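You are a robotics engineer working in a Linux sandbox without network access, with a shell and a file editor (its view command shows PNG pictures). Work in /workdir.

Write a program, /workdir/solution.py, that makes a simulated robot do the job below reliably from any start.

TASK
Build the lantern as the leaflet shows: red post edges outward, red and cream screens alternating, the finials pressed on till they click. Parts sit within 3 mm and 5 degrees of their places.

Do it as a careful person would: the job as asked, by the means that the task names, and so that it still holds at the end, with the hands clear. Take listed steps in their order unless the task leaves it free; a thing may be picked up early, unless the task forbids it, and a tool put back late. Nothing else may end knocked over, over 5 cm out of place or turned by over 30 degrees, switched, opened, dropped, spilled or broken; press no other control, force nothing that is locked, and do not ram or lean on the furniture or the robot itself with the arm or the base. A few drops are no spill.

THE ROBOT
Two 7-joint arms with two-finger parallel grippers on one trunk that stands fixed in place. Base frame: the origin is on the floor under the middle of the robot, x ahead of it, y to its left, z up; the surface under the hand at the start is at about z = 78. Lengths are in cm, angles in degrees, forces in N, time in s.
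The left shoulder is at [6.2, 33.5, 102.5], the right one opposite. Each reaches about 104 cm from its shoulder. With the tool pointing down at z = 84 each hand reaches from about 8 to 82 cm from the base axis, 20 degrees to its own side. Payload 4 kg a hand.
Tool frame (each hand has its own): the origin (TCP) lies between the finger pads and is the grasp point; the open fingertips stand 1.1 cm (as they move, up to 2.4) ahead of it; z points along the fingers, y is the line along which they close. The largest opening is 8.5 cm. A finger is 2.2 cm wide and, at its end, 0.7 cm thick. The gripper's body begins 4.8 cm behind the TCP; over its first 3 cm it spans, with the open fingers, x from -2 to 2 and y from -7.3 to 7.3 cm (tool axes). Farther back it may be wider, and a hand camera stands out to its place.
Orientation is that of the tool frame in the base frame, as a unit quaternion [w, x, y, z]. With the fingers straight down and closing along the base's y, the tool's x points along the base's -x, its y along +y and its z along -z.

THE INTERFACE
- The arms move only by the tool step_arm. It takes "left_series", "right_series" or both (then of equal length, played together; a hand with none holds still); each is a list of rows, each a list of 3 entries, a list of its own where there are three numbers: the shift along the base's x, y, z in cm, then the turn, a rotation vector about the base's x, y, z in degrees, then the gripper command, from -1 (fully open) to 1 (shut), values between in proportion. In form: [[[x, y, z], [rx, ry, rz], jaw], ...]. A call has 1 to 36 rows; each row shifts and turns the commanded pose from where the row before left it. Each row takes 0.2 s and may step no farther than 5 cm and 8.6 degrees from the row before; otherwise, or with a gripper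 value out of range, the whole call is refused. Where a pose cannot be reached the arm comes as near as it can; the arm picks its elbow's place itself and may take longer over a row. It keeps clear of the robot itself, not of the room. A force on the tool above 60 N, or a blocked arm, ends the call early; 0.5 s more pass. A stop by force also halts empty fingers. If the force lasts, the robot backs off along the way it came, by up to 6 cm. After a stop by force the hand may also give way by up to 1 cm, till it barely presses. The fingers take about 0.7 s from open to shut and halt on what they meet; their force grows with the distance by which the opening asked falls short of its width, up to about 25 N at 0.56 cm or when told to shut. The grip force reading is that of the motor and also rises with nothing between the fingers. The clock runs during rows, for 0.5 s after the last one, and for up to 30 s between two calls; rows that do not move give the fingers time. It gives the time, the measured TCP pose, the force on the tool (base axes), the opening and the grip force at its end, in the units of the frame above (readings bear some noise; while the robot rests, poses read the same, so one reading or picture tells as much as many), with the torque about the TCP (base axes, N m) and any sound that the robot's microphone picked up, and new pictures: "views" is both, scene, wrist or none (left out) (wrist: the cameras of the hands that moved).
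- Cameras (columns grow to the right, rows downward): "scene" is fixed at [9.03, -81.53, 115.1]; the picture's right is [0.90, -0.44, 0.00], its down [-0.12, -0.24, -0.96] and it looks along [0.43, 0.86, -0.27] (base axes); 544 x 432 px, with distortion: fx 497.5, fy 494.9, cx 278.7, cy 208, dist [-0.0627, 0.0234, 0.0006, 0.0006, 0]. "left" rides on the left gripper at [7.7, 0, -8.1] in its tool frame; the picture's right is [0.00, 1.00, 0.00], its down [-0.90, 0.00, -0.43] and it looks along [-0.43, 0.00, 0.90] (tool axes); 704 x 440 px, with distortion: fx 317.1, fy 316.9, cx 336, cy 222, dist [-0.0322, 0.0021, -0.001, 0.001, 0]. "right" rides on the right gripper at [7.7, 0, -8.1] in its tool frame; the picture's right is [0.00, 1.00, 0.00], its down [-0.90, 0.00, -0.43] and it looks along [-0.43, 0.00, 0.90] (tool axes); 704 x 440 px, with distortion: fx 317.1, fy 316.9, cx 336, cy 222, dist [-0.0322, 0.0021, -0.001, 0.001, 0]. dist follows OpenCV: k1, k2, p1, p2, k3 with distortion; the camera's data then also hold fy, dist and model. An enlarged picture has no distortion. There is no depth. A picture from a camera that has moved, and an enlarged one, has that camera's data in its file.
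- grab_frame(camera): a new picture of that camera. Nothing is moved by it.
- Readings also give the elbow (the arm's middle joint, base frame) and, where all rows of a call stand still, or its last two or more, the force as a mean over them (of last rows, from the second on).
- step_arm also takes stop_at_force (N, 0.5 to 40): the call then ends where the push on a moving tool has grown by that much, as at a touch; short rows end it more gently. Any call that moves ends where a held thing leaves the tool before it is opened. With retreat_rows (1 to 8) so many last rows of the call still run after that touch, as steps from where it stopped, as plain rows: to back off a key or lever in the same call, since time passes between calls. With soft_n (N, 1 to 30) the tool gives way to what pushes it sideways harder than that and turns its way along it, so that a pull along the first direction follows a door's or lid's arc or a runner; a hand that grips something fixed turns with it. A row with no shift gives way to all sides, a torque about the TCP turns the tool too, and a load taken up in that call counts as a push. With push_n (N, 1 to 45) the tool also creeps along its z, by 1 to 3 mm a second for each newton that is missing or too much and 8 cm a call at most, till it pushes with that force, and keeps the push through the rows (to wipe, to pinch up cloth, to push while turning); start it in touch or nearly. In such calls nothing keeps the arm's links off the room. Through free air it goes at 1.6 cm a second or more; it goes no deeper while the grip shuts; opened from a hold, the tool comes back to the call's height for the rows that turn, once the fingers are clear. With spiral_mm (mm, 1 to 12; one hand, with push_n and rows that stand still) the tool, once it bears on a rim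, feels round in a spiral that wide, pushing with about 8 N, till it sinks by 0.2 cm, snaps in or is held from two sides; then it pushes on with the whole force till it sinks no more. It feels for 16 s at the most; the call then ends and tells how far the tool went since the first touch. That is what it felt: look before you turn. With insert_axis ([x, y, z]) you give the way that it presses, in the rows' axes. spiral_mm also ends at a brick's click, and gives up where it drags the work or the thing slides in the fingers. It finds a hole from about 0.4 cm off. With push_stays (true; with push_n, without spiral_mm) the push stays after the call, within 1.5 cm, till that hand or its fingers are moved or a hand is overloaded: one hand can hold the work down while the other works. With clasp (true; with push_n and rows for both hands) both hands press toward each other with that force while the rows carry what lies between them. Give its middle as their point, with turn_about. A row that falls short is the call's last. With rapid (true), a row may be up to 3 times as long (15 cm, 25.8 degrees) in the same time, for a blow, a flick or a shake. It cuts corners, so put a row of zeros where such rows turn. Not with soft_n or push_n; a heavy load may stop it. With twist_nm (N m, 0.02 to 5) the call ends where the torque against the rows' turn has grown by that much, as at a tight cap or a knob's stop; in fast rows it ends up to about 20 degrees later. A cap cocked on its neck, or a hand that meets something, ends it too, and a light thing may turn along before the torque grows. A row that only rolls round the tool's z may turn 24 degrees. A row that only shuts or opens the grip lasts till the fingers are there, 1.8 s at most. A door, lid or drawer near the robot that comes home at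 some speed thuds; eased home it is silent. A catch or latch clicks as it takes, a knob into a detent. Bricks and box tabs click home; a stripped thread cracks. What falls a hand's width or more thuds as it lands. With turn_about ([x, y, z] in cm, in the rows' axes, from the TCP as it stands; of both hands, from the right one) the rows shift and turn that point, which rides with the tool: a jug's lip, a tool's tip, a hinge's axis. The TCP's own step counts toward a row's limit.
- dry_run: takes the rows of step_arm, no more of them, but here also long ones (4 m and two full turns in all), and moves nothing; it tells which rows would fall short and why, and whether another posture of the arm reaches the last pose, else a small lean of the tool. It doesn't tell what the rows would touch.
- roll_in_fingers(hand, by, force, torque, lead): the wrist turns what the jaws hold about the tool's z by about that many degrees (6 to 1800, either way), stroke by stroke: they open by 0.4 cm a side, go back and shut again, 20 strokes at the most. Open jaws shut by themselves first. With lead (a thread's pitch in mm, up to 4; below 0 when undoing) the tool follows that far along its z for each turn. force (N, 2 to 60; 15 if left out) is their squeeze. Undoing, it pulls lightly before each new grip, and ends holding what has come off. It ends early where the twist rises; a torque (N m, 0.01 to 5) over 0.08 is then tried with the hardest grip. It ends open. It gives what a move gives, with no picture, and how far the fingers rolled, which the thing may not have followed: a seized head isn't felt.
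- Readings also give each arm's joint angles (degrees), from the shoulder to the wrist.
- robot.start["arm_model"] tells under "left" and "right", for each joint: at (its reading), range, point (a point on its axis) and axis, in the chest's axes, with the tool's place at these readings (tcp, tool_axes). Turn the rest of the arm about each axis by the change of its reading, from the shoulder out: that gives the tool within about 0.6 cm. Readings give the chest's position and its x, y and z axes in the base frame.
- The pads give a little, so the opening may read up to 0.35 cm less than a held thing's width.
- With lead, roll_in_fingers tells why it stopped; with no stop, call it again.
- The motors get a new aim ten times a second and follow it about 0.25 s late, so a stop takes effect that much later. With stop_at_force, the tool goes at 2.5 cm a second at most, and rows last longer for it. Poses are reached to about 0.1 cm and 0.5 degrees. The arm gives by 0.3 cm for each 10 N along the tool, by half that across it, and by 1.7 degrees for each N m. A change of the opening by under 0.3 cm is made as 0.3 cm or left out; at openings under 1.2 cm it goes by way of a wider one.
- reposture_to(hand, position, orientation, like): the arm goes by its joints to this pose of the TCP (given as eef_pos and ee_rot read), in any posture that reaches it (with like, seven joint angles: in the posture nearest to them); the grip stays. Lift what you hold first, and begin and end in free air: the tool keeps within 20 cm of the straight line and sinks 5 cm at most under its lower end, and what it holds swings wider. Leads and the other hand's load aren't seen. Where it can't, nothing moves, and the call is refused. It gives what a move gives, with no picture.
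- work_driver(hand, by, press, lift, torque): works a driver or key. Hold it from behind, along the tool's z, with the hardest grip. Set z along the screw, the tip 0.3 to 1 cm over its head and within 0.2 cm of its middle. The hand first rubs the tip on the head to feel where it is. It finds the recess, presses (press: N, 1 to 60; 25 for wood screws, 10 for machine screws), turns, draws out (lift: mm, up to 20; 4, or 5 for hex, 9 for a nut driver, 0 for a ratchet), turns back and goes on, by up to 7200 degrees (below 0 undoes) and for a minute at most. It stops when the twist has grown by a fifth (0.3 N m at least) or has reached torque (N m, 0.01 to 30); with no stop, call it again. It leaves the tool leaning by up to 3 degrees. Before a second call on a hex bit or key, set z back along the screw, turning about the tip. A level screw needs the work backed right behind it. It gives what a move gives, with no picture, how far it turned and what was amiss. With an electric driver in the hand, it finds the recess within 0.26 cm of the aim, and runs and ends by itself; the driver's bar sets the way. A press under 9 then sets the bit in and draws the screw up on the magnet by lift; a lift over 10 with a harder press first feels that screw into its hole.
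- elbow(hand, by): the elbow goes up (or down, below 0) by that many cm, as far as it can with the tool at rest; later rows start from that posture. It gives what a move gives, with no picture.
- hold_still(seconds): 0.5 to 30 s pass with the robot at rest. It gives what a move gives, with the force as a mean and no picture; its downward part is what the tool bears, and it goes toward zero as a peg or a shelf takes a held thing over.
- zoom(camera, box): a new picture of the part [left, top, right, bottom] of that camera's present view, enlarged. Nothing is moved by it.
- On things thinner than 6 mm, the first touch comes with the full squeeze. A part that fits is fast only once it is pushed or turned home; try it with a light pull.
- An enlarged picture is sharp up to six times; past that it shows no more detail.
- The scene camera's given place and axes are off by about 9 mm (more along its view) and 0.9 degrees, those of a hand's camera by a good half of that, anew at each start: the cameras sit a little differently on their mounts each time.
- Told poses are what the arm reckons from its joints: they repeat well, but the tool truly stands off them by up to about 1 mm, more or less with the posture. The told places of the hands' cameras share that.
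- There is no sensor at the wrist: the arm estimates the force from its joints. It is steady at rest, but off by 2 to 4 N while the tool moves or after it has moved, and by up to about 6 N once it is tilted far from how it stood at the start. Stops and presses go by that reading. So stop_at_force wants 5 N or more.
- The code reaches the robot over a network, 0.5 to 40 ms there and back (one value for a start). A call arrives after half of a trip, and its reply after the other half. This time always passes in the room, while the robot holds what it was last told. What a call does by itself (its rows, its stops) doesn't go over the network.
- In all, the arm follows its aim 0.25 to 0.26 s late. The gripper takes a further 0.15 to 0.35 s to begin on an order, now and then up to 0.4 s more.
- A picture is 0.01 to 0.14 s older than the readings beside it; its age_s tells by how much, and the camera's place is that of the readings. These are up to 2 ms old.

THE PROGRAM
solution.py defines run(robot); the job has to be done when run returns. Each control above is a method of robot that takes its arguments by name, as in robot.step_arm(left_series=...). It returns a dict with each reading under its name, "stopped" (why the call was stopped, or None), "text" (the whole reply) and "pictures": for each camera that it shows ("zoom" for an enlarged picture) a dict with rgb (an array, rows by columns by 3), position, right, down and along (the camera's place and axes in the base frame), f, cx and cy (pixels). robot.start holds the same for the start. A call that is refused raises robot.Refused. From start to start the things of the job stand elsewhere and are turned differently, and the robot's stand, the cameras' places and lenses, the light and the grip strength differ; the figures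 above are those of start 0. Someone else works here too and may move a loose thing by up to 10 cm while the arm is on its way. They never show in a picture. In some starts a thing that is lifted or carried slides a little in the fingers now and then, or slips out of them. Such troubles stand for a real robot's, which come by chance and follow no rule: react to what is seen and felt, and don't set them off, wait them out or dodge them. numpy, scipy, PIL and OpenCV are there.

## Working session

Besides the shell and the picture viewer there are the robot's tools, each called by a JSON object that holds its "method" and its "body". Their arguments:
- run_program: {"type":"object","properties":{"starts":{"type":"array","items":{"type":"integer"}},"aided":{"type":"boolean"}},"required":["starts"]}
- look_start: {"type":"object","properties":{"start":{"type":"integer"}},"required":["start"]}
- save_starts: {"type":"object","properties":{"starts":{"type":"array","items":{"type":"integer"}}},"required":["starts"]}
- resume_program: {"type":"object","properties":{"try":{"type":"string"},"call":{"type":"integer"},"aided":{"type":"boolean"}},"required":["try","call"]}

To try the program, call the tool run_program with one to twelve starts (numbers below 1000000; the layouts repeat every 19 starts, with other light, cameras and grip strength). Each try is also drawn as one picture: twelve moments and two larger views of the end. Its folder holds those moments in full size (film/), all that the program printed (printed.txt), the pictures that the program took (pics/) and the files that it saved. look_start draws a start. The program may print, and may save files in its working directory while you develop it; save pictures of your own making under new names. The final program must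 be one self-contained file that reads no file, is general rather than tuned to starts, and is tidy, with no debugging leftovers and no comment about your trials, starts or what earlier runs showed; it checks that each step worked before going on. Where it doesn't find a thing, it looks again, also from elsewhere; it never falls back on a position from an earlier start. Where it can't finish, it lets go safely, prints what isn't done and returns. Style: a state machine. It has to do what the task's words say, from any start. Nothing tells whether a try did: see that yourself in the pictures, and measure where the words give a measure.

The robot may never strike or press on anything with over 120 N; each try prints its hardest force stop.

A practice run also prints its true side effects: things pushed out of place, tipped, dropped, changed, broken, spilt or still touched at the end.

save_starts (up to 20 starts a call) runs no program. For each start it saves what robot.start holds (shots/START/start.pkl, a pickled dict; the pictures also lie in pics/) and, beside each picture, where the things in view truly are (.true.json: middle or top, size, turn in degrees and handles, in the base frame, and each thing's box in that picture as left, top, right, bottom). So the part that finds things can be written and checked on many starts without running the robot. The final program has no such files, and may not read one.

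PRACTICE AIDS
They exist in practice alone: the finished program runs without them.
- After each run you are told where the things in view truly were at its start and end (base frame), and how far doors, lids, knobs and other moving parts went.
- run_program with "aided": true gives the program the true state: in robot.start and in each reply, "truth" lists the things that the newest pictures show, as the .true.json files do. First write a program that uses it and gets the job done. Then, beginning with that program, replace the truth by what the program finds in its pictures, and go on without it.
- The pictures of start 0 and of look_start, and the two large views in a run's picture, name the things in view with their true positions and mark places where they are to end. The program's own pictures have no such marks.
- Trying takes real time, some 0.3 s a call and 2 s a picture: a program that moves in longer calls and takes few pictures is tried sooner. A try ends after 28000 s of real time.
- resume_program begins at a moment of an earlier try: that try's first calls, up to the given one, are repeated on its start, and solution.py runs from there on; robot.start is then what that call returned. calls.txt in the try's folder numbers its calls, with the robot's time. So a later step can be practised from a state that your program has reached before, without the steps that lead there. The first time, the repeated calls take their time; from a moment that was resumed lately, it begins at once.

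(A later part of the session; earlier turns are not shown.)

```bash
cd /workdir; cat src/e_parts.py src/g_plan.py
```

```text
# ------------------------------------------------------------ how each kind of part is handled

class Grasp:
    """A way to take a part: the tool's pose in the part's frame, and the openings."""

    def __init__(self, tip, fingers, closing, width, spare, cost=0.0):
        self.tool = Pose(tip - fingertip(width) * fingers,
                         np.column_stack([np.cross(closing, fingers), closing, fingers]))
        self.width, self.gap, self.cost = width, min(width + spare, OPEN), cost
        self.direct = True          # fit for setting the part in, not just for moving it


X, Y, Z = np.eye(3)


def both_ways(tip, fingers, closing, *rest, direct=True):
    """A grasp, and the same with the camera on the other side.  To set a part in, the camera
    must not be on the side of its foot."""
    grasps = [Grasp(tip, fingers, sign * closing, *rest) for sign in (1, -1)]
    for grasp in grasps:
        grasp.direct = direct and grasp.tool.R[2, 0] > -0.3
    return grasps


def tipped(fingers, toward, angle):
    return math.cos(math.radians(angle)) * fingers + math.sin(math.radians(angle)) * toward


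def pad_dip(angle):
    """How far a pad's corner lies under the middle of its tip when the fingers are tipped."""
    return 1.1 * abs(math.sin(math.radians(angle)))


class Kind:
    """A kind of part.  Heights are those of the part over its seat."""

    name, shape, hand = "", None, "left"
    entry = hover = 0.0     # where it begins to go in; where it waits and is looked at
    approach = 0.9          # from how far over the entry it may meet something
    release = -0.4          # how far down the hand heads with it
    home = 0.75             # under this height it is in
    stand_back = 0.0        # how far beside its seat it is looked at, for a plain background
    lift = 3.0              # what frees it from where it lay
    gate = 4.0              # how far back from a grasp the fingers are clear of it
    height = 0.0
    symmetry = 360          # the least turn about z that changes nothing
    close_up = 6.0          # the size of a close look at it
    least_agreement = 0.5

    def fit_loose(self, part, views, others, scale=1.0):
        """A loose part's pose, from a guess that is good to some millimetres."""
        raise NotImplementedError

    def grasps(self, part):
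        raise NotImplementedError

    def focus(self, part):
        """What to enlarge before taking it, and how large."""
        return part.middle, self.close_up

    def nearest_turn(self, seated, held):
        """Of the like poses in a seat, the one nearest to how the part is held."""
        return min((seated.spun(yaw) for yaw in range(0, 360, self.symmetry)), key=held.angle_to)


class RoundKind(Kind):
    """A part that is round about its axis and may stand or lie."""

    symmetry = 15
    radius = waist = 0.0    # waist: the middle of its thick part along the axis
    rock = 0.0              # how far its top may be propped up as it lies

    def resting(self, centre, direction=None):
        """Standing, or lying with its top toward that heading, its waist at the centre."""
        pose = Pose(centre) if direction is None else Pose.lying(centre, direction)
        return Thing(self.shape, pose @ Pose([0, 0, -self.waist]))

    def nearest_turn(self, seated, held):
        return Pose(seated.p, swing(held.axis, UP) @ held.R)

    def fitter(self, part, views, others, scale=1.0):
        side = 0.28 * self.radius * scale
        lying = (0.04 * self.rock, side, side, 8 * scale, self.rock, 0)
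        slack = lying if part.lying else (side, side, 0.05, 1, 1, 0)
        return Fit(part, views, slack, others, part.pose @ Pose([0, 0, self.waist]))

    def fit_loose(self, part, views, others, scale=1.0):
        return best_fit([self.fitter(part, views, others, scale)])

    def from_above(self, height, width, spare):
        """Grasps on a standing part, the fingers' lowest corner at that height."""
        grasps = []
        for yaw, tilt in itertools.product(range(0, 360, 30), (0, 25, -25)):
            fingers = tipped(-Z, heading(yaw), tilt)
            tip = (height + pad_dip(tilt)) * Z + heading(yaw) * (0.45 * self.radius * np.sign(tilt))
            grasps.append(Grasp(tip, fingers, heading(yaw + 90), width, spare, abs(tilt) / 25))
        return grasps


class Candle(RoundKind):
    name, shape = "candle", CANDLE
    entry, hover, gate, height, close_up = WELL_DEPTH, 3.0, 6.0, CANDLE_HEIGHT, 13.0
    least_match = 1.55
    radius, waist, rock = CANDLE_RADIUS, CANDLE_BODY / 2, 7.0

    def grasps(self, part):
        if not part.lying:
            return self.from_above(2.6, 3.95, 1.8)
        grasps = []
        for tilt in (30, 40, 20, 10, 0, -15, -30):
            tip = vec(-1.5 + pad_dip(tilt), 0, 3.2 if tilt >= 20 else 2.8)
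            grasps += both_ways(tip, tipped(-X, -Z, tilt), Y, 3.95, 1.5, abs(tilt - 35) / 25, direct=tilt >= 20)
        return grasps

    def likeness(self, light, red, yellow):
        return ramp(yellow, -0.09, -0.2) * ramp(light, -0.55, -0.25) * ramp(red, 0.25, 0.1)


class Finial(RoundKind):
    name, shape = "finial", FINIAL
    entry, hover, release, home, gate, height = PIN - RING_THICK, 2.6, 0.4, 0.6, 2.8, FINIAL_HEIGHT
    radius, waist, rock = FINIAL_RADIUS, 1.0, 1.0
    least_agreement, least_match = 0.42, 1.2

    def grasps(self, part):
        if not part.lying:
            return self.from_above(0.3, 1.78, 1.0)
        grasps = []
        for tilt in (30, 40, 20, 0, -20, -35):
            low = -FINIAL_RADIUS + 0.15 + pad_dip(tilt)
            for along in ((0.8, 1.1) if tilt >= 20 else (0.75, 0.2, 1.4)):
                grasps += both_ways(vec(low, 0, along), tipped(-X, -Z, tilt), Y, 1.78, 0.9,
                                    abs(tilt - 30) / 25 + abs(along - 0.8), direct=tilt >= 20)
        for tilt, aside in itertools.product((0, 20, -20, 35, -35), (0, 0.5, -0.5)):
            tip = vec(-FINIAL_RADIUS + 0.15 + pad_dip(tilt), aside + tilt / 100, FINIAL_HEIGHT / 2)
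            grasps += both_ways(tip, tipped(-X, Y, tilt), Z, 2.45, 0.9, 2 + abs(tilt) / 40 + abs(aside), direct=False)
        return grasps

    def likeness(self, light, red, yellow):
        return ramp(yellow, 0.1, 0.3) * ramp(red, 0.45, 0.3) * ramp(light, -1.9, -1.4)


class Post(Kind):
    name, shape = "post", POST
    entry, hover, lift, gate, height = TENON, 2.6, 2.6, 6.0, POST_BODY + PIN

    def fit_loose(self, part, views, others, scale=1.0):
        """Fits it both ways round, as its tenon allows; the red edge decides."""
        fits = []
        for yaw in (0, 180):
            guess = part.at(part.pose.spun(yaw))
            found, score = fit(guess, views, (0.15 * scale, 0.15 * scale, 0.03, 0.3, 0.3, 2), others)
            fits.append((score + 0.5 * self.red_edge(found, views, others), score, found))
        _, score, found = max(fits, key=lambda each: each[0])
        return found, score

    @staticmethod
    def red_edge(part, views, others):
        """The share of the red edge's place that looks red."""
        line = part.pose @ np.linspace([0.7, 0, 1], [0.7, 0, POST_BODY - 0.5], 30)
        shares = []
        for view in views:
            colours = view.colours(line + 0.12 * unit(view.eye - line), [*others, part])
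            shares += list(colours[:, 0] > 2 * colours[:, 1] + 15)
        return np.mean(shares) if len(shares) > 8 else 0.3

    def focus(self, part):
        return part.pose @ [0, 0, POST_BODY - 0.5], 7.0

    def grasps(self, part):
        return both_ways(vec(-0.13, 0, 8.4), -Z, X, 1.73, 1.6)


class Screen(Kind):
    name, shape, hand = "screen", SCREEN, "right"
    entry, hover, height, symmetry, close_up = POST_BODY, POST_BODY + PIN + 1.1, SCREEN_HEIGHT, 180, 12.0
    approach, home, stand_back = PIN + 0.9, 1.0, 1.2

    def fit_loose(self, part, views, others, scale=1.0):
        return fit(part, views, (0.08 * scale, 0.25 * scale, 0.03, 0.15, 1.0 * scale, 0.7), others)

    def focus(self, part):
        return part.pose @ [0, 0, SCREEN_HEIGHT], 10.0

    def grasps(self, part):
        return both_ways(vec(0, 0, SCREEN_HEIGHT - 3.4), -Z, X, 0.39, 2.0)

    @staticmethod
    def colour(part, views, others):
        """"red" or "cream", or None where too little of its panel shows."""
        grid = itertools.product((-0.25, 0.25), np.linspace(-2.5, 2.5, 9), np.linspace(3, 10.6, 12))
        points = part.pose @ list(grid)
        facing = [view for view in views if abs(unit(view.eye - part.middle) @ part.pose.R[:, 0]) > 0.15]
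        colours = np.vstack([np.zeros((0, 3))] + [view.colours(points, [*others, part]) for view in facing])
        if len(colours) < 20:
            return None
        red = np.mean(colours[:, 0] > 1.7 * colours[:, 1])
        return "red" if red > 0.55 else "cream" if red < 0.4 else None


class Ring(Kind):
    name, shape, hand = "ring", RING, "right"
    entry, hover, gate, height, symmetry, close_up = PIN, 3.2, 2.5, RING_THICK, 60, None

    def fit_loose(self, part, views, others, scale=1.0):
        return fit(part, views, (0.25 * scale, 0.25 * scale, 0.05, 0.2, 0.2, 1.5 * scale), others)

    def grasps(self, part):
        grasps = []
        for yaw, (depth, cost) in itertools.product(range(30, 360, 60), ((-0.6, 0), (0.15, 2))):
            grasps += both_ways(6.8 * heading(yaw) + depth * Z, -Z, heading(yaw), 3.33, 2.0, cost)
        return grasps


CANDLES, POSTS, SCREENS, RINGS, FINIALS = Candle(), Post(), Screen(), Ring(), Finial()
KIND_OF = {kind.shape: kind for kind in (CANDLES, POSTS, SCREENS, RINGS, FINIALS)}


class Seat:
    """Where a part belongs, in the base's frame."""

    def __init__(self, kind, radius, yaw, height, colour=None):
        self.kind, self.colour = kind, colour
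        self.pose = Pose.flat(radius * heading(yaw) + height * UP, yaw)
        self.filled = self.pressed = False
        self.failures = self.misses = self.relays = 0

    @property
    def name(self):
        return f"{self.colour} {self.kind.name}" if self.colour else self.kind.name


def leaflet():
    """The leaflet's steps, each a list of seats."""
    return [[Seat(CANDLES, 0, 0, -WELL_DEPTH)],
            [Seat(POSTS, SOCKET_RADIUS, yaw, 0) for yaw in range(0, 360, 60)],
            [Seat(SCREENS, BAY_RADIUS, yaw, 0, "red") for yaw in range(30, 360, 120)],
            [Seat(SCREENS, BAY_RADIUS, yaw, 0, "cream") for yaw in range(90, 360, 120)],
            [Seat(RINGS, 0, 0, POST_BODY)],
            [Seat(FINIALS, SOCKET_RADIUS, yaw, POST_BODY + RING_THICK) for yaw in range(0, 360, 60)]]


# ------------------------------------------------------------------------- choosing poses

STAND_OFF = 7.0         # how far back from a grasp the hand looks
BARRED = 100.0          # the cost of what cannot be done
LAY_PLACES = [(x, y) for x in (-18, -14.5, -11) for y in (-8.3, -5.2, 14.5)] + [(-14.5, 1), (-14.5, 6), (-6, 15)]


def effort(arm, *series):
    """For each index, the cost of the hardest of the series' poses."""
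    strain = np.max([arm.strain(poses) for poses in series], axis=0)
    return strain ** 2 + BARRED * (strain > 1)


def crowding(gaps, least, ample):
    return 2 * ramp(gaps, ample, least) + BARRED * (gaps < least)


def vantage(arm, point, distance, obstacles, tilts=(-25, -12), yaws=range(0, 360, 20)):
    """An easy pose from which the camera shows the point and what lies round it."""
    poses = [arm.within_reach(arm.facing(point, distance, yaw, tilt)) for yaw in yaws for tilt in tilts]
    costs = effort(arm, poses) + crowding(clearance(arm.balls(), poses, obstacles), 1.0, 3.0)
    around = patch(point, 6, point[2] + 2)
    costs += [arm.pose.angle_to(pose) / 150 + 2 * (1 - arm.sees(pose, around, [])) for pose in poses]
    return poses[costs.argmin()] if costs.min() < BARRED else None


def lookout(arm, place, obstacles):
    """A pose beside the lantern from which the camera sees it nearly from the side."""
    poses = [arm.facing(place + 11 * UP, distance, -yaw * arm.sign, tilt)
             for distance, yaw, tilt in itertools.product((43, 47, 39), (75, 85, 65, 95, 50), (40, 30))]
    costs = effort(arm, poses) + crowding(clearance(arm.balls(OPEN), poses, obstacles), 1.0, 3.0)
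    return poses[np.argmin(costs + np.linspace(0, 0.3, len(poses)))]


def taking_cost(arm, part, grasp, obstacles, least=0.06):
    kind, pick = KIND_OF[part.shape], part.pose @ grasp.tool
    way = [pick] + [arm.within_reach(pick.backed(back)) for back in (1.2, kind.gate, STAND_OFF)]
    cost = grasp.cost + effort(arm, [pick], way[-1:])[0]
    if cost >= BARRED:
        return cost
    closing = np.vstack([hand_balls(grasp.gap), hand_balls(grasp.width)])
    tight = min(clearance(closing, [pick], obstacles)[0], clearance(hand_balls(grasp.gap), way, [*obstacles, part]).min())
    roomy = clearance(hand_balls(grasp.gap), [pose.raised(0.5) for pose in way], obstacles).min()
    hidden = 1 - arm.sees(way[-1], patch(kind.focus(part)[0], 0.6, kind.focus(part)[0][2]), obstacles)
    return cost + BARRED * (tight < least) + 2 * ramp(roomy, 0.6, 0) + 3 * hidden


def placings(arm, kind, goal, load, gap, obstacles):
    """The tool's poses that put a part held in that way at the goal, and their costs."""
    poses = [goal.spun(yaw) @ load.inv() for yaw in range(0, 360, kind.symmetry)]
    low = [pose.raised(max(kind.release, 0)) for pose in poses]
    gaps = np.minimum(*(clearance(hand_balls(gap), each, obstacles)
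                        for each in (low, [pose.backed(kind.gate) for pose in low])))
    return poses, effort(arm, poses, [pose.raised(kind.hover) for pose in poses]) + crowding(gaps, 0.05, 0.5)


def best_take(arm, parts, obstacles, goal=None, detour=6.0):
    """The cost, part and grasp of the easiest take, for setting the part at the goal if one is
    given; detour is the cost of having to lay it down and take it again."""
    options = [(taking_cost(arm, part, grasp, [other for other in obstacles if other is not part]), part, grasp)
               for part in parts for grasp in KIND_OF[part.shape].grasps(part)]
    best = (BARRED, None, None)
    for cost, part, grasp in sorted(options, key=lambda option: option[0]):
        if cost >= best[0]:
            break
        if goal and grasp.direct:
            others = [other for other in obstacles if other is not part]
            cost += placings(arm, KIND_OF[part.shape], goal, grasp.tool.inv(), grasp.gap, others)[1].min()
        elif goal:
            cost += detour
        if cost < best[0]:
            best = (cost, part, grasp)
    return best


def lay_place(arm, grasp, was, bench, obstacles, later):
    """Where to put the round part in the hand down, so that it is easy to take among the later obstacles."""
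    kind, lying, best = KIND_OF[was.shape], was.lying, (BARRED, None)
    for place, direction in itertools.product(LAY_PLACES, range(0, 360, 45)):
        centre = bench.trays["left"].pose @ [*place, 0]
        centre[2] = bench.floor_at(centre) + (kind.radius if lying else kind.waist)
        part = kind.resting(centre, direction if lying else None)
        part = part if lying else part.at(part.pose.spun(direction))
        if norm(part.middle - was.middle) < 2 or clearance(part.balls, [Pose(0.5 * UP)], [*obstacles, *later])[0] < 0.4:
            continue
        cost = taking_cost(arm, part, grasp, obstacles)
        if cost < best[0]:
            cost += min(taking_cost(arm, part, each, later) for each in kind.grasps(part) if each.direct)
        if cost < best[0]:
            best = (cost, part)
    return best[1]


def base_place(bench, arms):
    """The nearest pose of the base in which both arms reach all of the lantern."""
    def overreach(point):
        return max(norm((point - arms[side].shoulder)[:2]) - most for side, most in (("left", 58.5), ("right", 55.0)))

    base = bench.base
    if overreach(base.pose.p) <= 0:
        return base.pose
    edge = (bench.trays["left"].pose @ [POST_BOARD[0, 0], POST_BOARD[0, 1], 0])[0]
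    poses = [base.pose.shifted(vec(x, y, 0)) for x in np.arange(0, -30, -0.5) for y in np.arange(-10, 10.1, 0.5)]
    poses = [pose for pose in poses if overreach(pose.p) < -1.2 and pose.p[0] > edge + 2]
    for pose in sorted(poses, key=lambda pose: norm(pose.p - base.pose.p)):
        rims = np.array([each @ BASE.balls[:, :3] for each in [base.pose, *leg(base.pose, pose)]])
        room = np.min([tray.distance(rims).min(1) for tray in bench.trays.values()], axis=0)
        if room.min() >= min(room[0], 1.0):
            return pose
    return base.pose
```

```bash
cd /workdir; cat src/h_job.py
```

```text
# ------------------------------------------------------------------------------- the job

class State(enum.Enum):
    SURVEY = enum.auto()        # find the trays and the base
    CALIBRATE = enum.auto()     # measure the cameras' mounts
    NEXT = enum.auto()          # what the leaflet asks for next
    CHOOSE = enum.auto()        # which part, and how to take it
    TAKE = enum.auto()
    RELAY = enum.auto()         # lay it down where it can be taken better
    SHIFT = enum.auto()         # draw the base within reach of both arms
    CARRY = enum.auto()
    ALIGN = enum.auto()
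    INSERT = enum.auto()
    CHECK = enum.auto()
    PRESS = enum.auto()
    INSPECT = enum.auto()
    RECOVER = enum.auto()
    FINISH = enum.auto()
    DONE = enum.auto()


TOUCH = 8.0             # the force that counts as a touch
LIGHT_TOUCH = 6.0
MOST_FAILURES = 6       # at one seat
MOST_MISSES = 18        # tries in which a part comes down beside its seat
MOST_SETBACKS = 30
MOST_STATES = 450


class Job:
    """The state machine.  Each state is a method that gives the next state."""

    def __init__(self, robot):
        self.rig = Rig(robot)
        self.arms = {side: Arm(self.rig, side) for side in ("left", "right")}
        self.arm = self.arms["right"]
        self.bench = Bench()
        self.seat = self.part = self.grasp = None
        self.goal = None        # the tool's pose with the held part in its seat
        self.taken = None       # the held part as it was taken, in the tool's frame
        self.sunk = 0.0         # how far it has been felt to have slid down since
        self.askew = False      # whether it has jammed
        self.lost_at = None     # where a part was before it went missing
        self.calibrated = False
        self.setbacks = self.relays = self.shifts = self.inspections = 0

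    def run(self):
        state = State.SURVEY
        for count in itertools.count():
            if state is State.DONE:
                break
            if count > MOST_STATES:
                state = State.FINISH
            try:
                state = getattr(self, state.name.lower())()
            except Setback as setback:
                print(f"{state.name.lower()}: {setback}")
                state = State.DONE if state is State.FINISH else State.RECOVER
        self.report()

    def report(self):
        undone = [f"{seat.name} not in place" for seat in self.bench.seats if not seat.filled]
        undone += ["finial not pressed home" for seat in self.bench.steps[-1] if seat.filled and not seat.pressed]
        print("not done: " + ", ".join(undone) if undone else "the lantern is built")

    # moving about

    def obstacles(self, arm=None):
        hands = [Thing(HAND, other.pose) for other in self.arms.values() if other is not (arm or self.arm)]
        unknown = [] if self.bench.fences else [Thing(UNKNOWN, Pose(TABLE_Z * UP))]
        return self.bench.things() + self.bench.fences + hands + unknown

    def park(self, arm):
        if norm(arm.pose.p - arm.rest.p) > 2:
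            poses = [arm.rest.spun(yaw) for yaw in range(0, 360, 30)]
            costs = effort(arm, poses) + [arm.pose.angle_to(pose) / 300 for pose in poses]
            arm.travel(poses[costs.argmin()], self.obstacles(arm))

    def use(self, side):
        """Gives that arm the room; the other one keeps its camera on the lantern."""
        self.arm, other = self.arms[side], self.arms["left" if side == "right" else "right"]
        if self.calibrated:
            bench = self.bench
            pose = lookout(other, base_place(bench, self.arms).p, bench.things() + bench.fences)
            if norm(other.pose.p - pose.p) > 3 or other.pose.angle_to(pose) > 8:
                if Thing(HAND, pose).distance(self.arm.pose @ self.arm.balls()[:, :3]).min() < 7:
                    self.park(self.arm)
                other.travel(pose, self.obstacles(other), None if other.load else OPEN)
        else:
            self.park(other)
        return self.arm

    def aside(self, point, size):
        """An enlarged picture from the hand that is not at work."""
        return [arm.zoom(point, size) for arm in self.arms.values() if arm is not self.arm]

    def look_at(self, point, distance=36.0, **choices):
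        """A picture of the point from above, or None where the arm can't get there."""
        pose = vantage(self.arm, point, distance, self.obstacles(), **choices)
        if pose is None:
            return None
        self.arm.travel(pose, self.obstacles())
        return self.arm.look()

    def carrier(self):
        return next((arm for arm in self.arms.values() if arm.load), None)

    def in_hand(self):
        arm = self.arm
        return [arm.held, Thing(fingers_shape(arm.width), arm.pose)] if arm.load else []

    def search(self, kind):
        """Looks from place to place till all the parts of that kind are known."""
        bench = self.bench
        left, right, base = bench.trays["left"].pose, bench.trays["right"].pose, bench.base.pose
        places = {"left": [left @ [x, y, 1] for x, y in ((-13, -5), (0, -3), (-13, -22), (-12, 12), (4, -20), (3, 13))],
                  "right": [right @ [x, y, 1] for x, y in ((2, 0), (15, 3), (-3, 18), (14, 20))]}
        tour = [(kind.hand, place) for place in places.pop(kind.hand)] + [(kind.hand, base.p)]
        tour += [(side, place) for side in places for place in places[side]]
        if self.lost_at is not None:
            tour.insert(0, (self.arm.side, np.r_[self.lost_at[:2], TABLE_Z + 1]))
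        self.lost_at = None
        for side, place in tour:
            if bench.lacks(kind) > 0 and self.use(side) and self.look_at(place):
                bench.spot(kind, self.arm)

    def locate_base(self, views):
        """Brings the base's pose up to date; if it isn't there, finds it afresh and breaks off."""
        bench = self.bench
        middle = bench.base.pose.p + bench.top() * UP
        if bench.refit_base(views, self.in_hand()):
            return
        if bench.refit_base(self.aside(middle, 40), self.in_hand()):
            bench.refit_base(views, self.in_hand(), least=0.35)
            return
        for shift in (vec(0, 0, 0), vec(-6, 6, 0), vec(-6, -6, 0)):
            view = self.look_at(middle + shift, 32)
            if view and bench.spot_base(view, self.in_hand()):
                raise Setback("the base had to be found again")
        raise Setback("the base is not to be seen")

    def verify(self, seat, view):
        """Makes sure that the part is in its seat, from other sides if the view leaves a doubt."""
        point = self.bench.seated(seat).pose @ [0, 0, seat.kind.height]
        for yaws in (None, range(0, 180, 20), range(180, 360, 20)):
            view = self.look_at(point, 24, yaws=yaws, tilts=(0, -10)) if yaws else view
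            if view and self.bench.is_seated(seat, [view]):
                return
        seat.filled, self.lost_at = False, point
        raise Setback(f"the {seat.name} is not in its place")

    # getting to know the bench

    def survey(self):
        bench = self.bench
        for side in ("right", "left"):
            self.arm = arm = self.arms[side]
            if arm.is_wound():
                arm.unwind(self.obstacles())
            for x, y in ((47, 22), (60, 20), (38, 18), (50, 32)):
                view = self.look_at(vec(x, y * arm.sign, TABLE_Z), 44, tilts=(-12, -20))
                if view and (side in bench.trays or bench.spot_tray(side, [view])):
                    if (bench.base or bench.spot_base(view)) or side == "right":
                        break
        if len(bench.trays) < 2 or not bench.base:
            raise Setback("the trays and the base are not all to be seen")
        bench.fence_in()
        return State.CALIBRATE

    def calibrate(self):
        bench = self.bench
        bench.loose = []
        for side, kind in (("right", SCREENS), ("left", POSTS)):
            arm, tray = self.use(side), bench.trays[side]
            bench.loose += bench.rack(kind)
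            point = tray.pose @ [-6 if side == "left" else 3, 0, 2]
            outward = azimuth(point - arm.shoulder) + 180
            yaws = [outward + offset for offset in (-135, -45, 45, 135)]
            if wrap(azimuth(-arm.pose.R[:, 0]) - outward) > 0:
                yaws.reverse()
            views = [self.look_at(point, 35, tilts=(0, -10, -20), yaws=[yaw]) for yaw in yaws]
            bench.calibrate(arm, kind, [view for view in views if view])
            bench.refit_base([view for view in views if view])
        self.calibrated = True
        for kind in (CANDLES, FINIALS):
            if kind is FINIALS:
                bench.spot(kind, self.arm)
            self.search(kind)
        return State.NEXT

    # one part after another

    def next(self):
        bench = self.bench
        self.seat = None
        if not any(seat.filled for seat in bench.seats) and self.relays < 6 and self.choose_misplaced():
            return State.TAKE
        for step in bench.steps:
            empty = [seat for seat in step if not seat.filled]
            if empty:
                shoulder = self.arms[empty[0].kind.hand].shoulder
                self.seat = max(empty, key=lambda seat: norm(bench.seated(seat).pose.p - shoulder))
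                return State.CHOOSE
        self.seat = next((seat for seat in bench.steps[-1] if not seat.pressed), None)
        return State.PRESS if self.seat else State.INSPECT

    def choose_misplaced(self):
        """Picks a finial that lies in the base's way or that the lantern would shut in."""
        bench, arm = self.bench, self.arms["left"]
        place = base_place(bench, self.arms)
        way = np.array([pose.p for pose in leg(bench.base.pose, place)])
        for part in bench.parts(FINIALS):
            nearest = norm((way - part.middle)[:, :2]).min()
            blocks = len(way) > 1 and nearest < 12.5
            if blocks or nearest < 18 and not best_take(arm, [part], bench.finished(place))[1]:
                _, self.part, self.grasp = best_take(arm, [part], self.obstacles(arm))
                if self.part:
                    self.use("left")
                    return True
        return False

    def choose(self):
        bench, seat = self.bench, self.seat
        parts = bench.parts(seat.kind, seat.colour)
        if not parts or self.lost_at is not None:
            self.search(seat.kind)
            parts = bench.parts(seat.kind, seat.colour)
        goal = base_place(bench, self.arms) @ seat.pose if seat.kind is CANDLES else bench.seated(seat).pose
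        for side in sorted(self.arms, key=lambda side: side != seat.kind.hand):
            arm = self.arms[side]
            obstacles = [thing for thing in self.obstacles(arm) if thing.shape is not HAND]
            _, self.part, self.grasp = best_take(arm, parts, obstacles, goal, 6 + 10 * seat.relays)
            if self.part:
                self.use(side)
                return State.TAKE
        bench.loose = [part for part in bench.loose if part not in parts]
        raise Setback(f"no {seat.name} can be taken" if parts else f"no {seat.name} is to be seen")

    def take(self):
        arm, bench, grasp, kind = self.arm, self.bench, self.grasp, KIND_OF[self.part.shape]
        planned = self.part.pose @ grasp.tool
        arm.travel(arm.within_reach(planned.backed(STAND_OFF)), self.obstacles(), grasp.gap)
        point, size = kind.focus(self.part)
        views = [arm.look()] + ([arm.zoom(point, size)] if size else [])
        part = bench.confirm(self.part, views, arm.wood)
        if part is None:
            self.lost_at = point
            raise Setback(f"the {kind.name} is not where it was")
        others = [thing for thing in self.obstacles() if thing is not part]
        if taking_cost(arm, part, grasp, others, least=-0.08) >= BARRED:
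            raise Setback(f"the {kind.name} lies otherwise than it seemed")
        pick = part.pose @ grasp.tool
        gate = arm.within_reach(pick.backed(kind.gate))
        arm.move(arm.within_reach(pick.backed(STAND_OFF)), gate)
        short = arm.feel(pick, TOUCH)
        width = arm.set_gap(0) if short < 0.5 else 0
        if abs(width - grasp.width) > 0.3 + 0.03 * grasp.width:
            arm.set_gap(grasp.gap)
            arm.move(gate)
            raise Setback(f"the fingers did not get the {kind.name}")
        bench.loose.remove(part)
        self.part, nominal, lies = part, grasp.tool.inv(), arm.pose.inv() @ part.pose
        arm.width, arm.load = width, part.at(Pose([lies.p[0], nominal.p[1], lies.p[2]], nominal.R))
        self.taken, self.sunk, self.askew = arm.load, 0.0, False
        if arm.feel(arm.within_reach(arm.pose.raised(kind.lift)), 25, careful=(0.6, 0)) > 0.5:
            arm.let_go(grasp.gap)
            raise Setback(f"the {kind.name} does not come away")
        return self.onward()

    def onward(self):
        """Where the part in the hand goes."""
        if self.seat is None or not self.grasp.direct:
            return State.RELAY
        far = norm(base_place(self.bench, self.arms).p - self.bench.base.pose.p) > 0.1
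        return State.SHIFT if self.seat.kind is CANDLES and far and self.shifts < 4 else State.CARRY

    def relay(self):
        self.relays += 1
        self.lay_down()
        if self.seat:
            self.seat.relays += 1
            if self.seat.relays > 3:
                raise Setback(f"the {self.seat.name} can't be taken the right way")
        return State.NEXT

    def lay_down(self):
        """Lays a round part on a free place, or any other where it was taken."""
        arm, bench, part = self.use(self.carrier().side), self.bench, self.part
        kind = KIND_OF[part.shape]
        if isinstance(kind, RoundKind):
            later = [thing for thing in bench.things() if thing.shape is not BASE]
            later += bench.fences + bench.finished(base_place(bench, self.arms))
            part = lay_place(arm, self.grasp, part, bench, self.obstacles(), later) or part
        goal = part.pose @ arm.load.pose.inv()
        arm.travel(arm.within_reach(goal.raised(kind.lift)), self.obstacles())
        arm.feel(goal.raised(-0.1), TOUCH)
        bench.loose.append(part)
        arm.let_go(self.grasp.gap)
        arm.move(arm.within_reach(arm.pose.backed(STAND_OFF)))

    def shift(self):
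        """Draws the base along by the shut fingers in its well."""
        self.shifts += 1
        bench = self.bench
        arm = self.use("left" if self.arms["right"].load else "right")
        arm.travel(self.fingers_on(bench.base.pose.p + STAND_OFF * UP), self.obstacles(), 0)
        self.locate_base([arm.look()])
        well, place = bench.base.pose.p, base_place(bench, self.arms).p
        inside, way = Pose(well + (fingertip(0) - 1.1) * UP, arm.pose.R), unit(place - well)
        arm.move(inside.raised(2.2))
        if arm.feel(inside, TOUCH) < 0.3:
            arm.feel(inside.shifted(place - well + 0.8 * way), 30, careful=(1.2, 1.0))
            arm.move(arm.pose.shifted(-0.8 * way))
            bench.base = bench.base.at(bench.base.pose.shifted((arm.pose.p - well) * [1, 1, 0]))
        arm.move(arm.pose.raised(STAND_OFF + 3))
        bench.spot_base(arm.look())
        self.locate_base([arm.latest])
        return self.onward()

    def fingers_on(self, point):
        """An easy pose with the shut fingers straight down and their tips at the point."""
        arm = self.arm
        poses = [arm.within_reach(Pose(point + fingertip(0) * UP, tool_axes(yaw))) for yaw in range(0, 360, 15)]
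        costs = effort(arm, poses) + crowding(clearance(hand_balls(0), poses, self.obstacles()), 0.3, 1.0)
        return poses[np.argmin(costs + [arm.pose.angle_to(pose) / 150 for pose in poses])]

    def carry(self):
        arm = self.use(self.carrier().side)
        seat, obstacles = self.seat, self.obstacles()
        seated = self.bench.seated(seat).pose
        poses, costs = placings(arm, seat.kind, seated, arm.load.pose, self.grasp.gap, obstacles)
        costs += [arm.pose.angle_to(pose) / 400 for pose in poses]
        self.goal = poses[costs.argmin()]
        hover = self.goal.raised(seat.kind.hover).shifted(-seat.kind.stand_back * self.goal.R[:, 0])
        if seat.kind is FINIALS:
            pin = seated @ patch([0, 0], 0.35, seat.kind.entry)
            beside = [hover.shifted(distance * heading(yaw)) for distance in (0, 1, 2.5, 4) for yaw in range(0, 360, 45)]
            hover = max(beside, key=lambda pose: arm.sees(pose, pin, []))
        arm.travel(arm.within_reach(hover), obstacles)
        return State.ALIGN

    def align(self):
        """Sees how the part sits in the fingers and where its seat is."""
        arm, bench, seat, kind = self.arm, self.bench, self.seat, self.seat.kind
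        arm.load = self.taken.at(self.taken.pose.shifted(-self.sunk * arm.pose.R[2]))
        views, aside = [arm.look()], []
        if kind.close_up:
            views.append(arm.zoom((arm.held.pose.p + bench.seated(seat).pose @ [0, 0, kind.entry]) / 2, kind.close_up))
        if self.askew or seat.misses % 4 == 3:
            aside = self.aside(arm.held.middle, np.ptp(arm.held.corners[:, 2]) + 4 + 8 * (kind is RINGS))
        arm.see_load(views, aside, bench.things())
        self.locate_base(views)
        seated = bench.pinned(seat, views, self.in_hand()) if kind is FINIALS else bench.seated(seat).pose
        tries = max(seat.misses - 1, 0)
        dither = 0.075 * math.sqrt(tries) * heading(137.5 * tries)
        self.goal = kind.nearest_turn(seated, arm.held.pose).shifted(dither) @ arm.load.pose.inv()
        return State.INSERT

    def lower(self, height, force, **manner):
        """Lowers the part to that height over its seat or till it meets the force; gives its height.

        A small error in the hand's turn is left as it is and made up for at the part's foot.
        """
        arm, goal = self.arm, self.goal
        if arm.aim.angle_to(goal) < 0.6 and arm.pose.angle_to(goal) < 1:
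            goal = Pose(goal.p + (goal.R - arm.pose.R) @ arm.load.pose.p, arm.aim.R)
        arm.feel(goal.raised(height), force, **manner)
        return arm.pose.p[2] - goal.p[2]

    def insert(self):
        arm, seat, kind = self.arm, self.seat, self.seat.kind
        clicks, inside = self.rig.clicks, max(kind.entry - 0.9, kind.release)
        arm.move(arm.within_reach(self.goal.raised(kind.hover)))
        self.lower(kind.entry + kind.approach - 0.1, TOUCH)
        height = self.lower(inside, LIGHT_TOUCH, careful=(4, 0), pace=0.15)
        if inside + 0.15 < height and self.ledge() is None:
            height = self.lower(inside, TOUCH, careful=(4, 0), pace=0.15)
        for force in (TOUCH, 2 * TOUCH):
            if kind.release + 0.15 < height < max(inside + 0.15, kind.home) and (force == TOUCH or height > kind.home):
                height = self.lower(kind.release, force, careful=(0.4, 1.4))
        if height > kind.home:
            return self.withdraw()
        self.locate_base([arm.look()])
        if norm((arm.held.pose.p - self.bench.seated(seat).pose.p)[:2]) > 0.6:
            return self.withdraw()
        seat.filled, seat.pressed = True, self.rig.clicks > clicks
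        arm.let_go(self.grasp.gap)
        arm.move(arm.within_reach(arm.pose.backed(STAND_OFF)))
        return State.CHECK

    def ledge(self):
        """How far the part must have slid down if it now bears on its seat's rim or a pin's top;
        None if it is near neither."""
        seat, kind = self.seat, self.seat.kind
        height = (self.arm.pose @ self.taken.pose).p[2] - self.bench.seated(seat).pose.p[2]
        sunk = min((height - level for level in (kind.entry, kind.entry + PIN * (kind is SCREENS))), key=abs)
        return sunk if abs(sunk - self.sunk) < 0.95 else None

    def withdraw(self):
        """Notes what stopped the part and lifts it for another try."""
        arm, seat, sunk = self.arm, self.seat, self.ledge()
        self.sunk, self.askew = (self.sunk, True) if sunk is None else (sunk, self.askew)
        seat.misses += 1
        clear = self.goal.p[2] + seat.kind.entry + seat.kind.approach + max(self.sunk, 0)
        arm.feel(arm.pose.raised(max(clear - arm.pose.p[2], 0.5)), 30, careful=(0.4, 0))
        if seat.misses > MOST_MISSES:
            raise Setback(f"the {seat.name} does not go in")
        return State.CARRY

    def check(self):
        self.verify(self.seat, self.arm.look())
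        return State.NEXT

    def press(self):
        """Presses a finial down with the shut fingers till it clicks."""
        bench, seat = self.bench, self.seat

        def top():
            return bench.seated(seat).pose @ [0, 0, FINIAL_HEIGHT]

        arm = self.use("left" if norm((top() - self.arms["left"].shoulder)[:2]) < 65 else "right")
        above = self.fingers_on(top() + 5 * UP)
        arm.travel(above, self.obstacles(), 0)
        self.locate_base([arm.look()])
        self.verify(seat, arm.latest)
        arm.travel(above, self.obstacles())
        home = arm.within_reach(Pose(top() + fingertip(0) * UP, swing(arm.pose.axis, -UP) @ arm.pose.R))
        arm.move(home.raised(1.0))
        clicks = self.rig.clicks
        for force in (22, 36):
            if self.rig.clicks == clicks:
                arm.feel(home.raised(-1.5), force, careful=(0, 3))
        seat.pressed = self.rig.clicks > clicks
        arm.move(arm.within_reach(home.raised(2.5)))
        if not seat.pressed:
            raise Setback("the finial did not click")
        return State.NEXT

    def inspect(self):
        """Looks the lantern over from three sides; the ring and the finials hold all the rest."""
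        bench, arm = self.bench, self.use("left")
        point = bench.base.pose.p + 9 * UP
        outward = azimuth(point - arm.shoulder) + 180
        views = [self.look_at(point, 34, tilts=(10, 0, -10), yaws=[outward + offset]) for offset in (-120, 0, 120)]
        views = [view for view in views if view]
        self.locate_base(views)
        for seat in bench.steps[-2] + bench.steps[-1]:
            seat.filled = bench.is_seated(seat, views)
        self.inspections += 1
        missing = [seat for seat in bench.seats if not seat.filled]
        return State.NEXT if missing and self.inspections < 3 and missing[0].kind is FINIALS else State.FINISH

    # trouble

    def recover(self):
        self.setbacks += 1
        if self.seat:
            self.seat.failures += 1
        if self.setbacks > MOST_SETBACKS or (self.seat.failures if self.seat else 0) > MOST_FAILURES:
            return State.FINISH
        if not self.calibrated:
            return State.SURVEY if self.setbacks < 4 else State.FINISH
        for arm in self.arms.values():
            if arm.dropped_at is not None:
                self.lost_at, arm.dropped_at = arm.dropped_at, None
        return self.onward() if self.carrier() else State.NEXT

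    def finish(self):
        """Lets go safely and takes the hands away."""
        if self.carrier():
            self.lay_down()
        for arm in (self.arm, *self.arms.values()):
            self.park(arm)
        return State.DONE


def run(robot):
    Job(robot).run()
```

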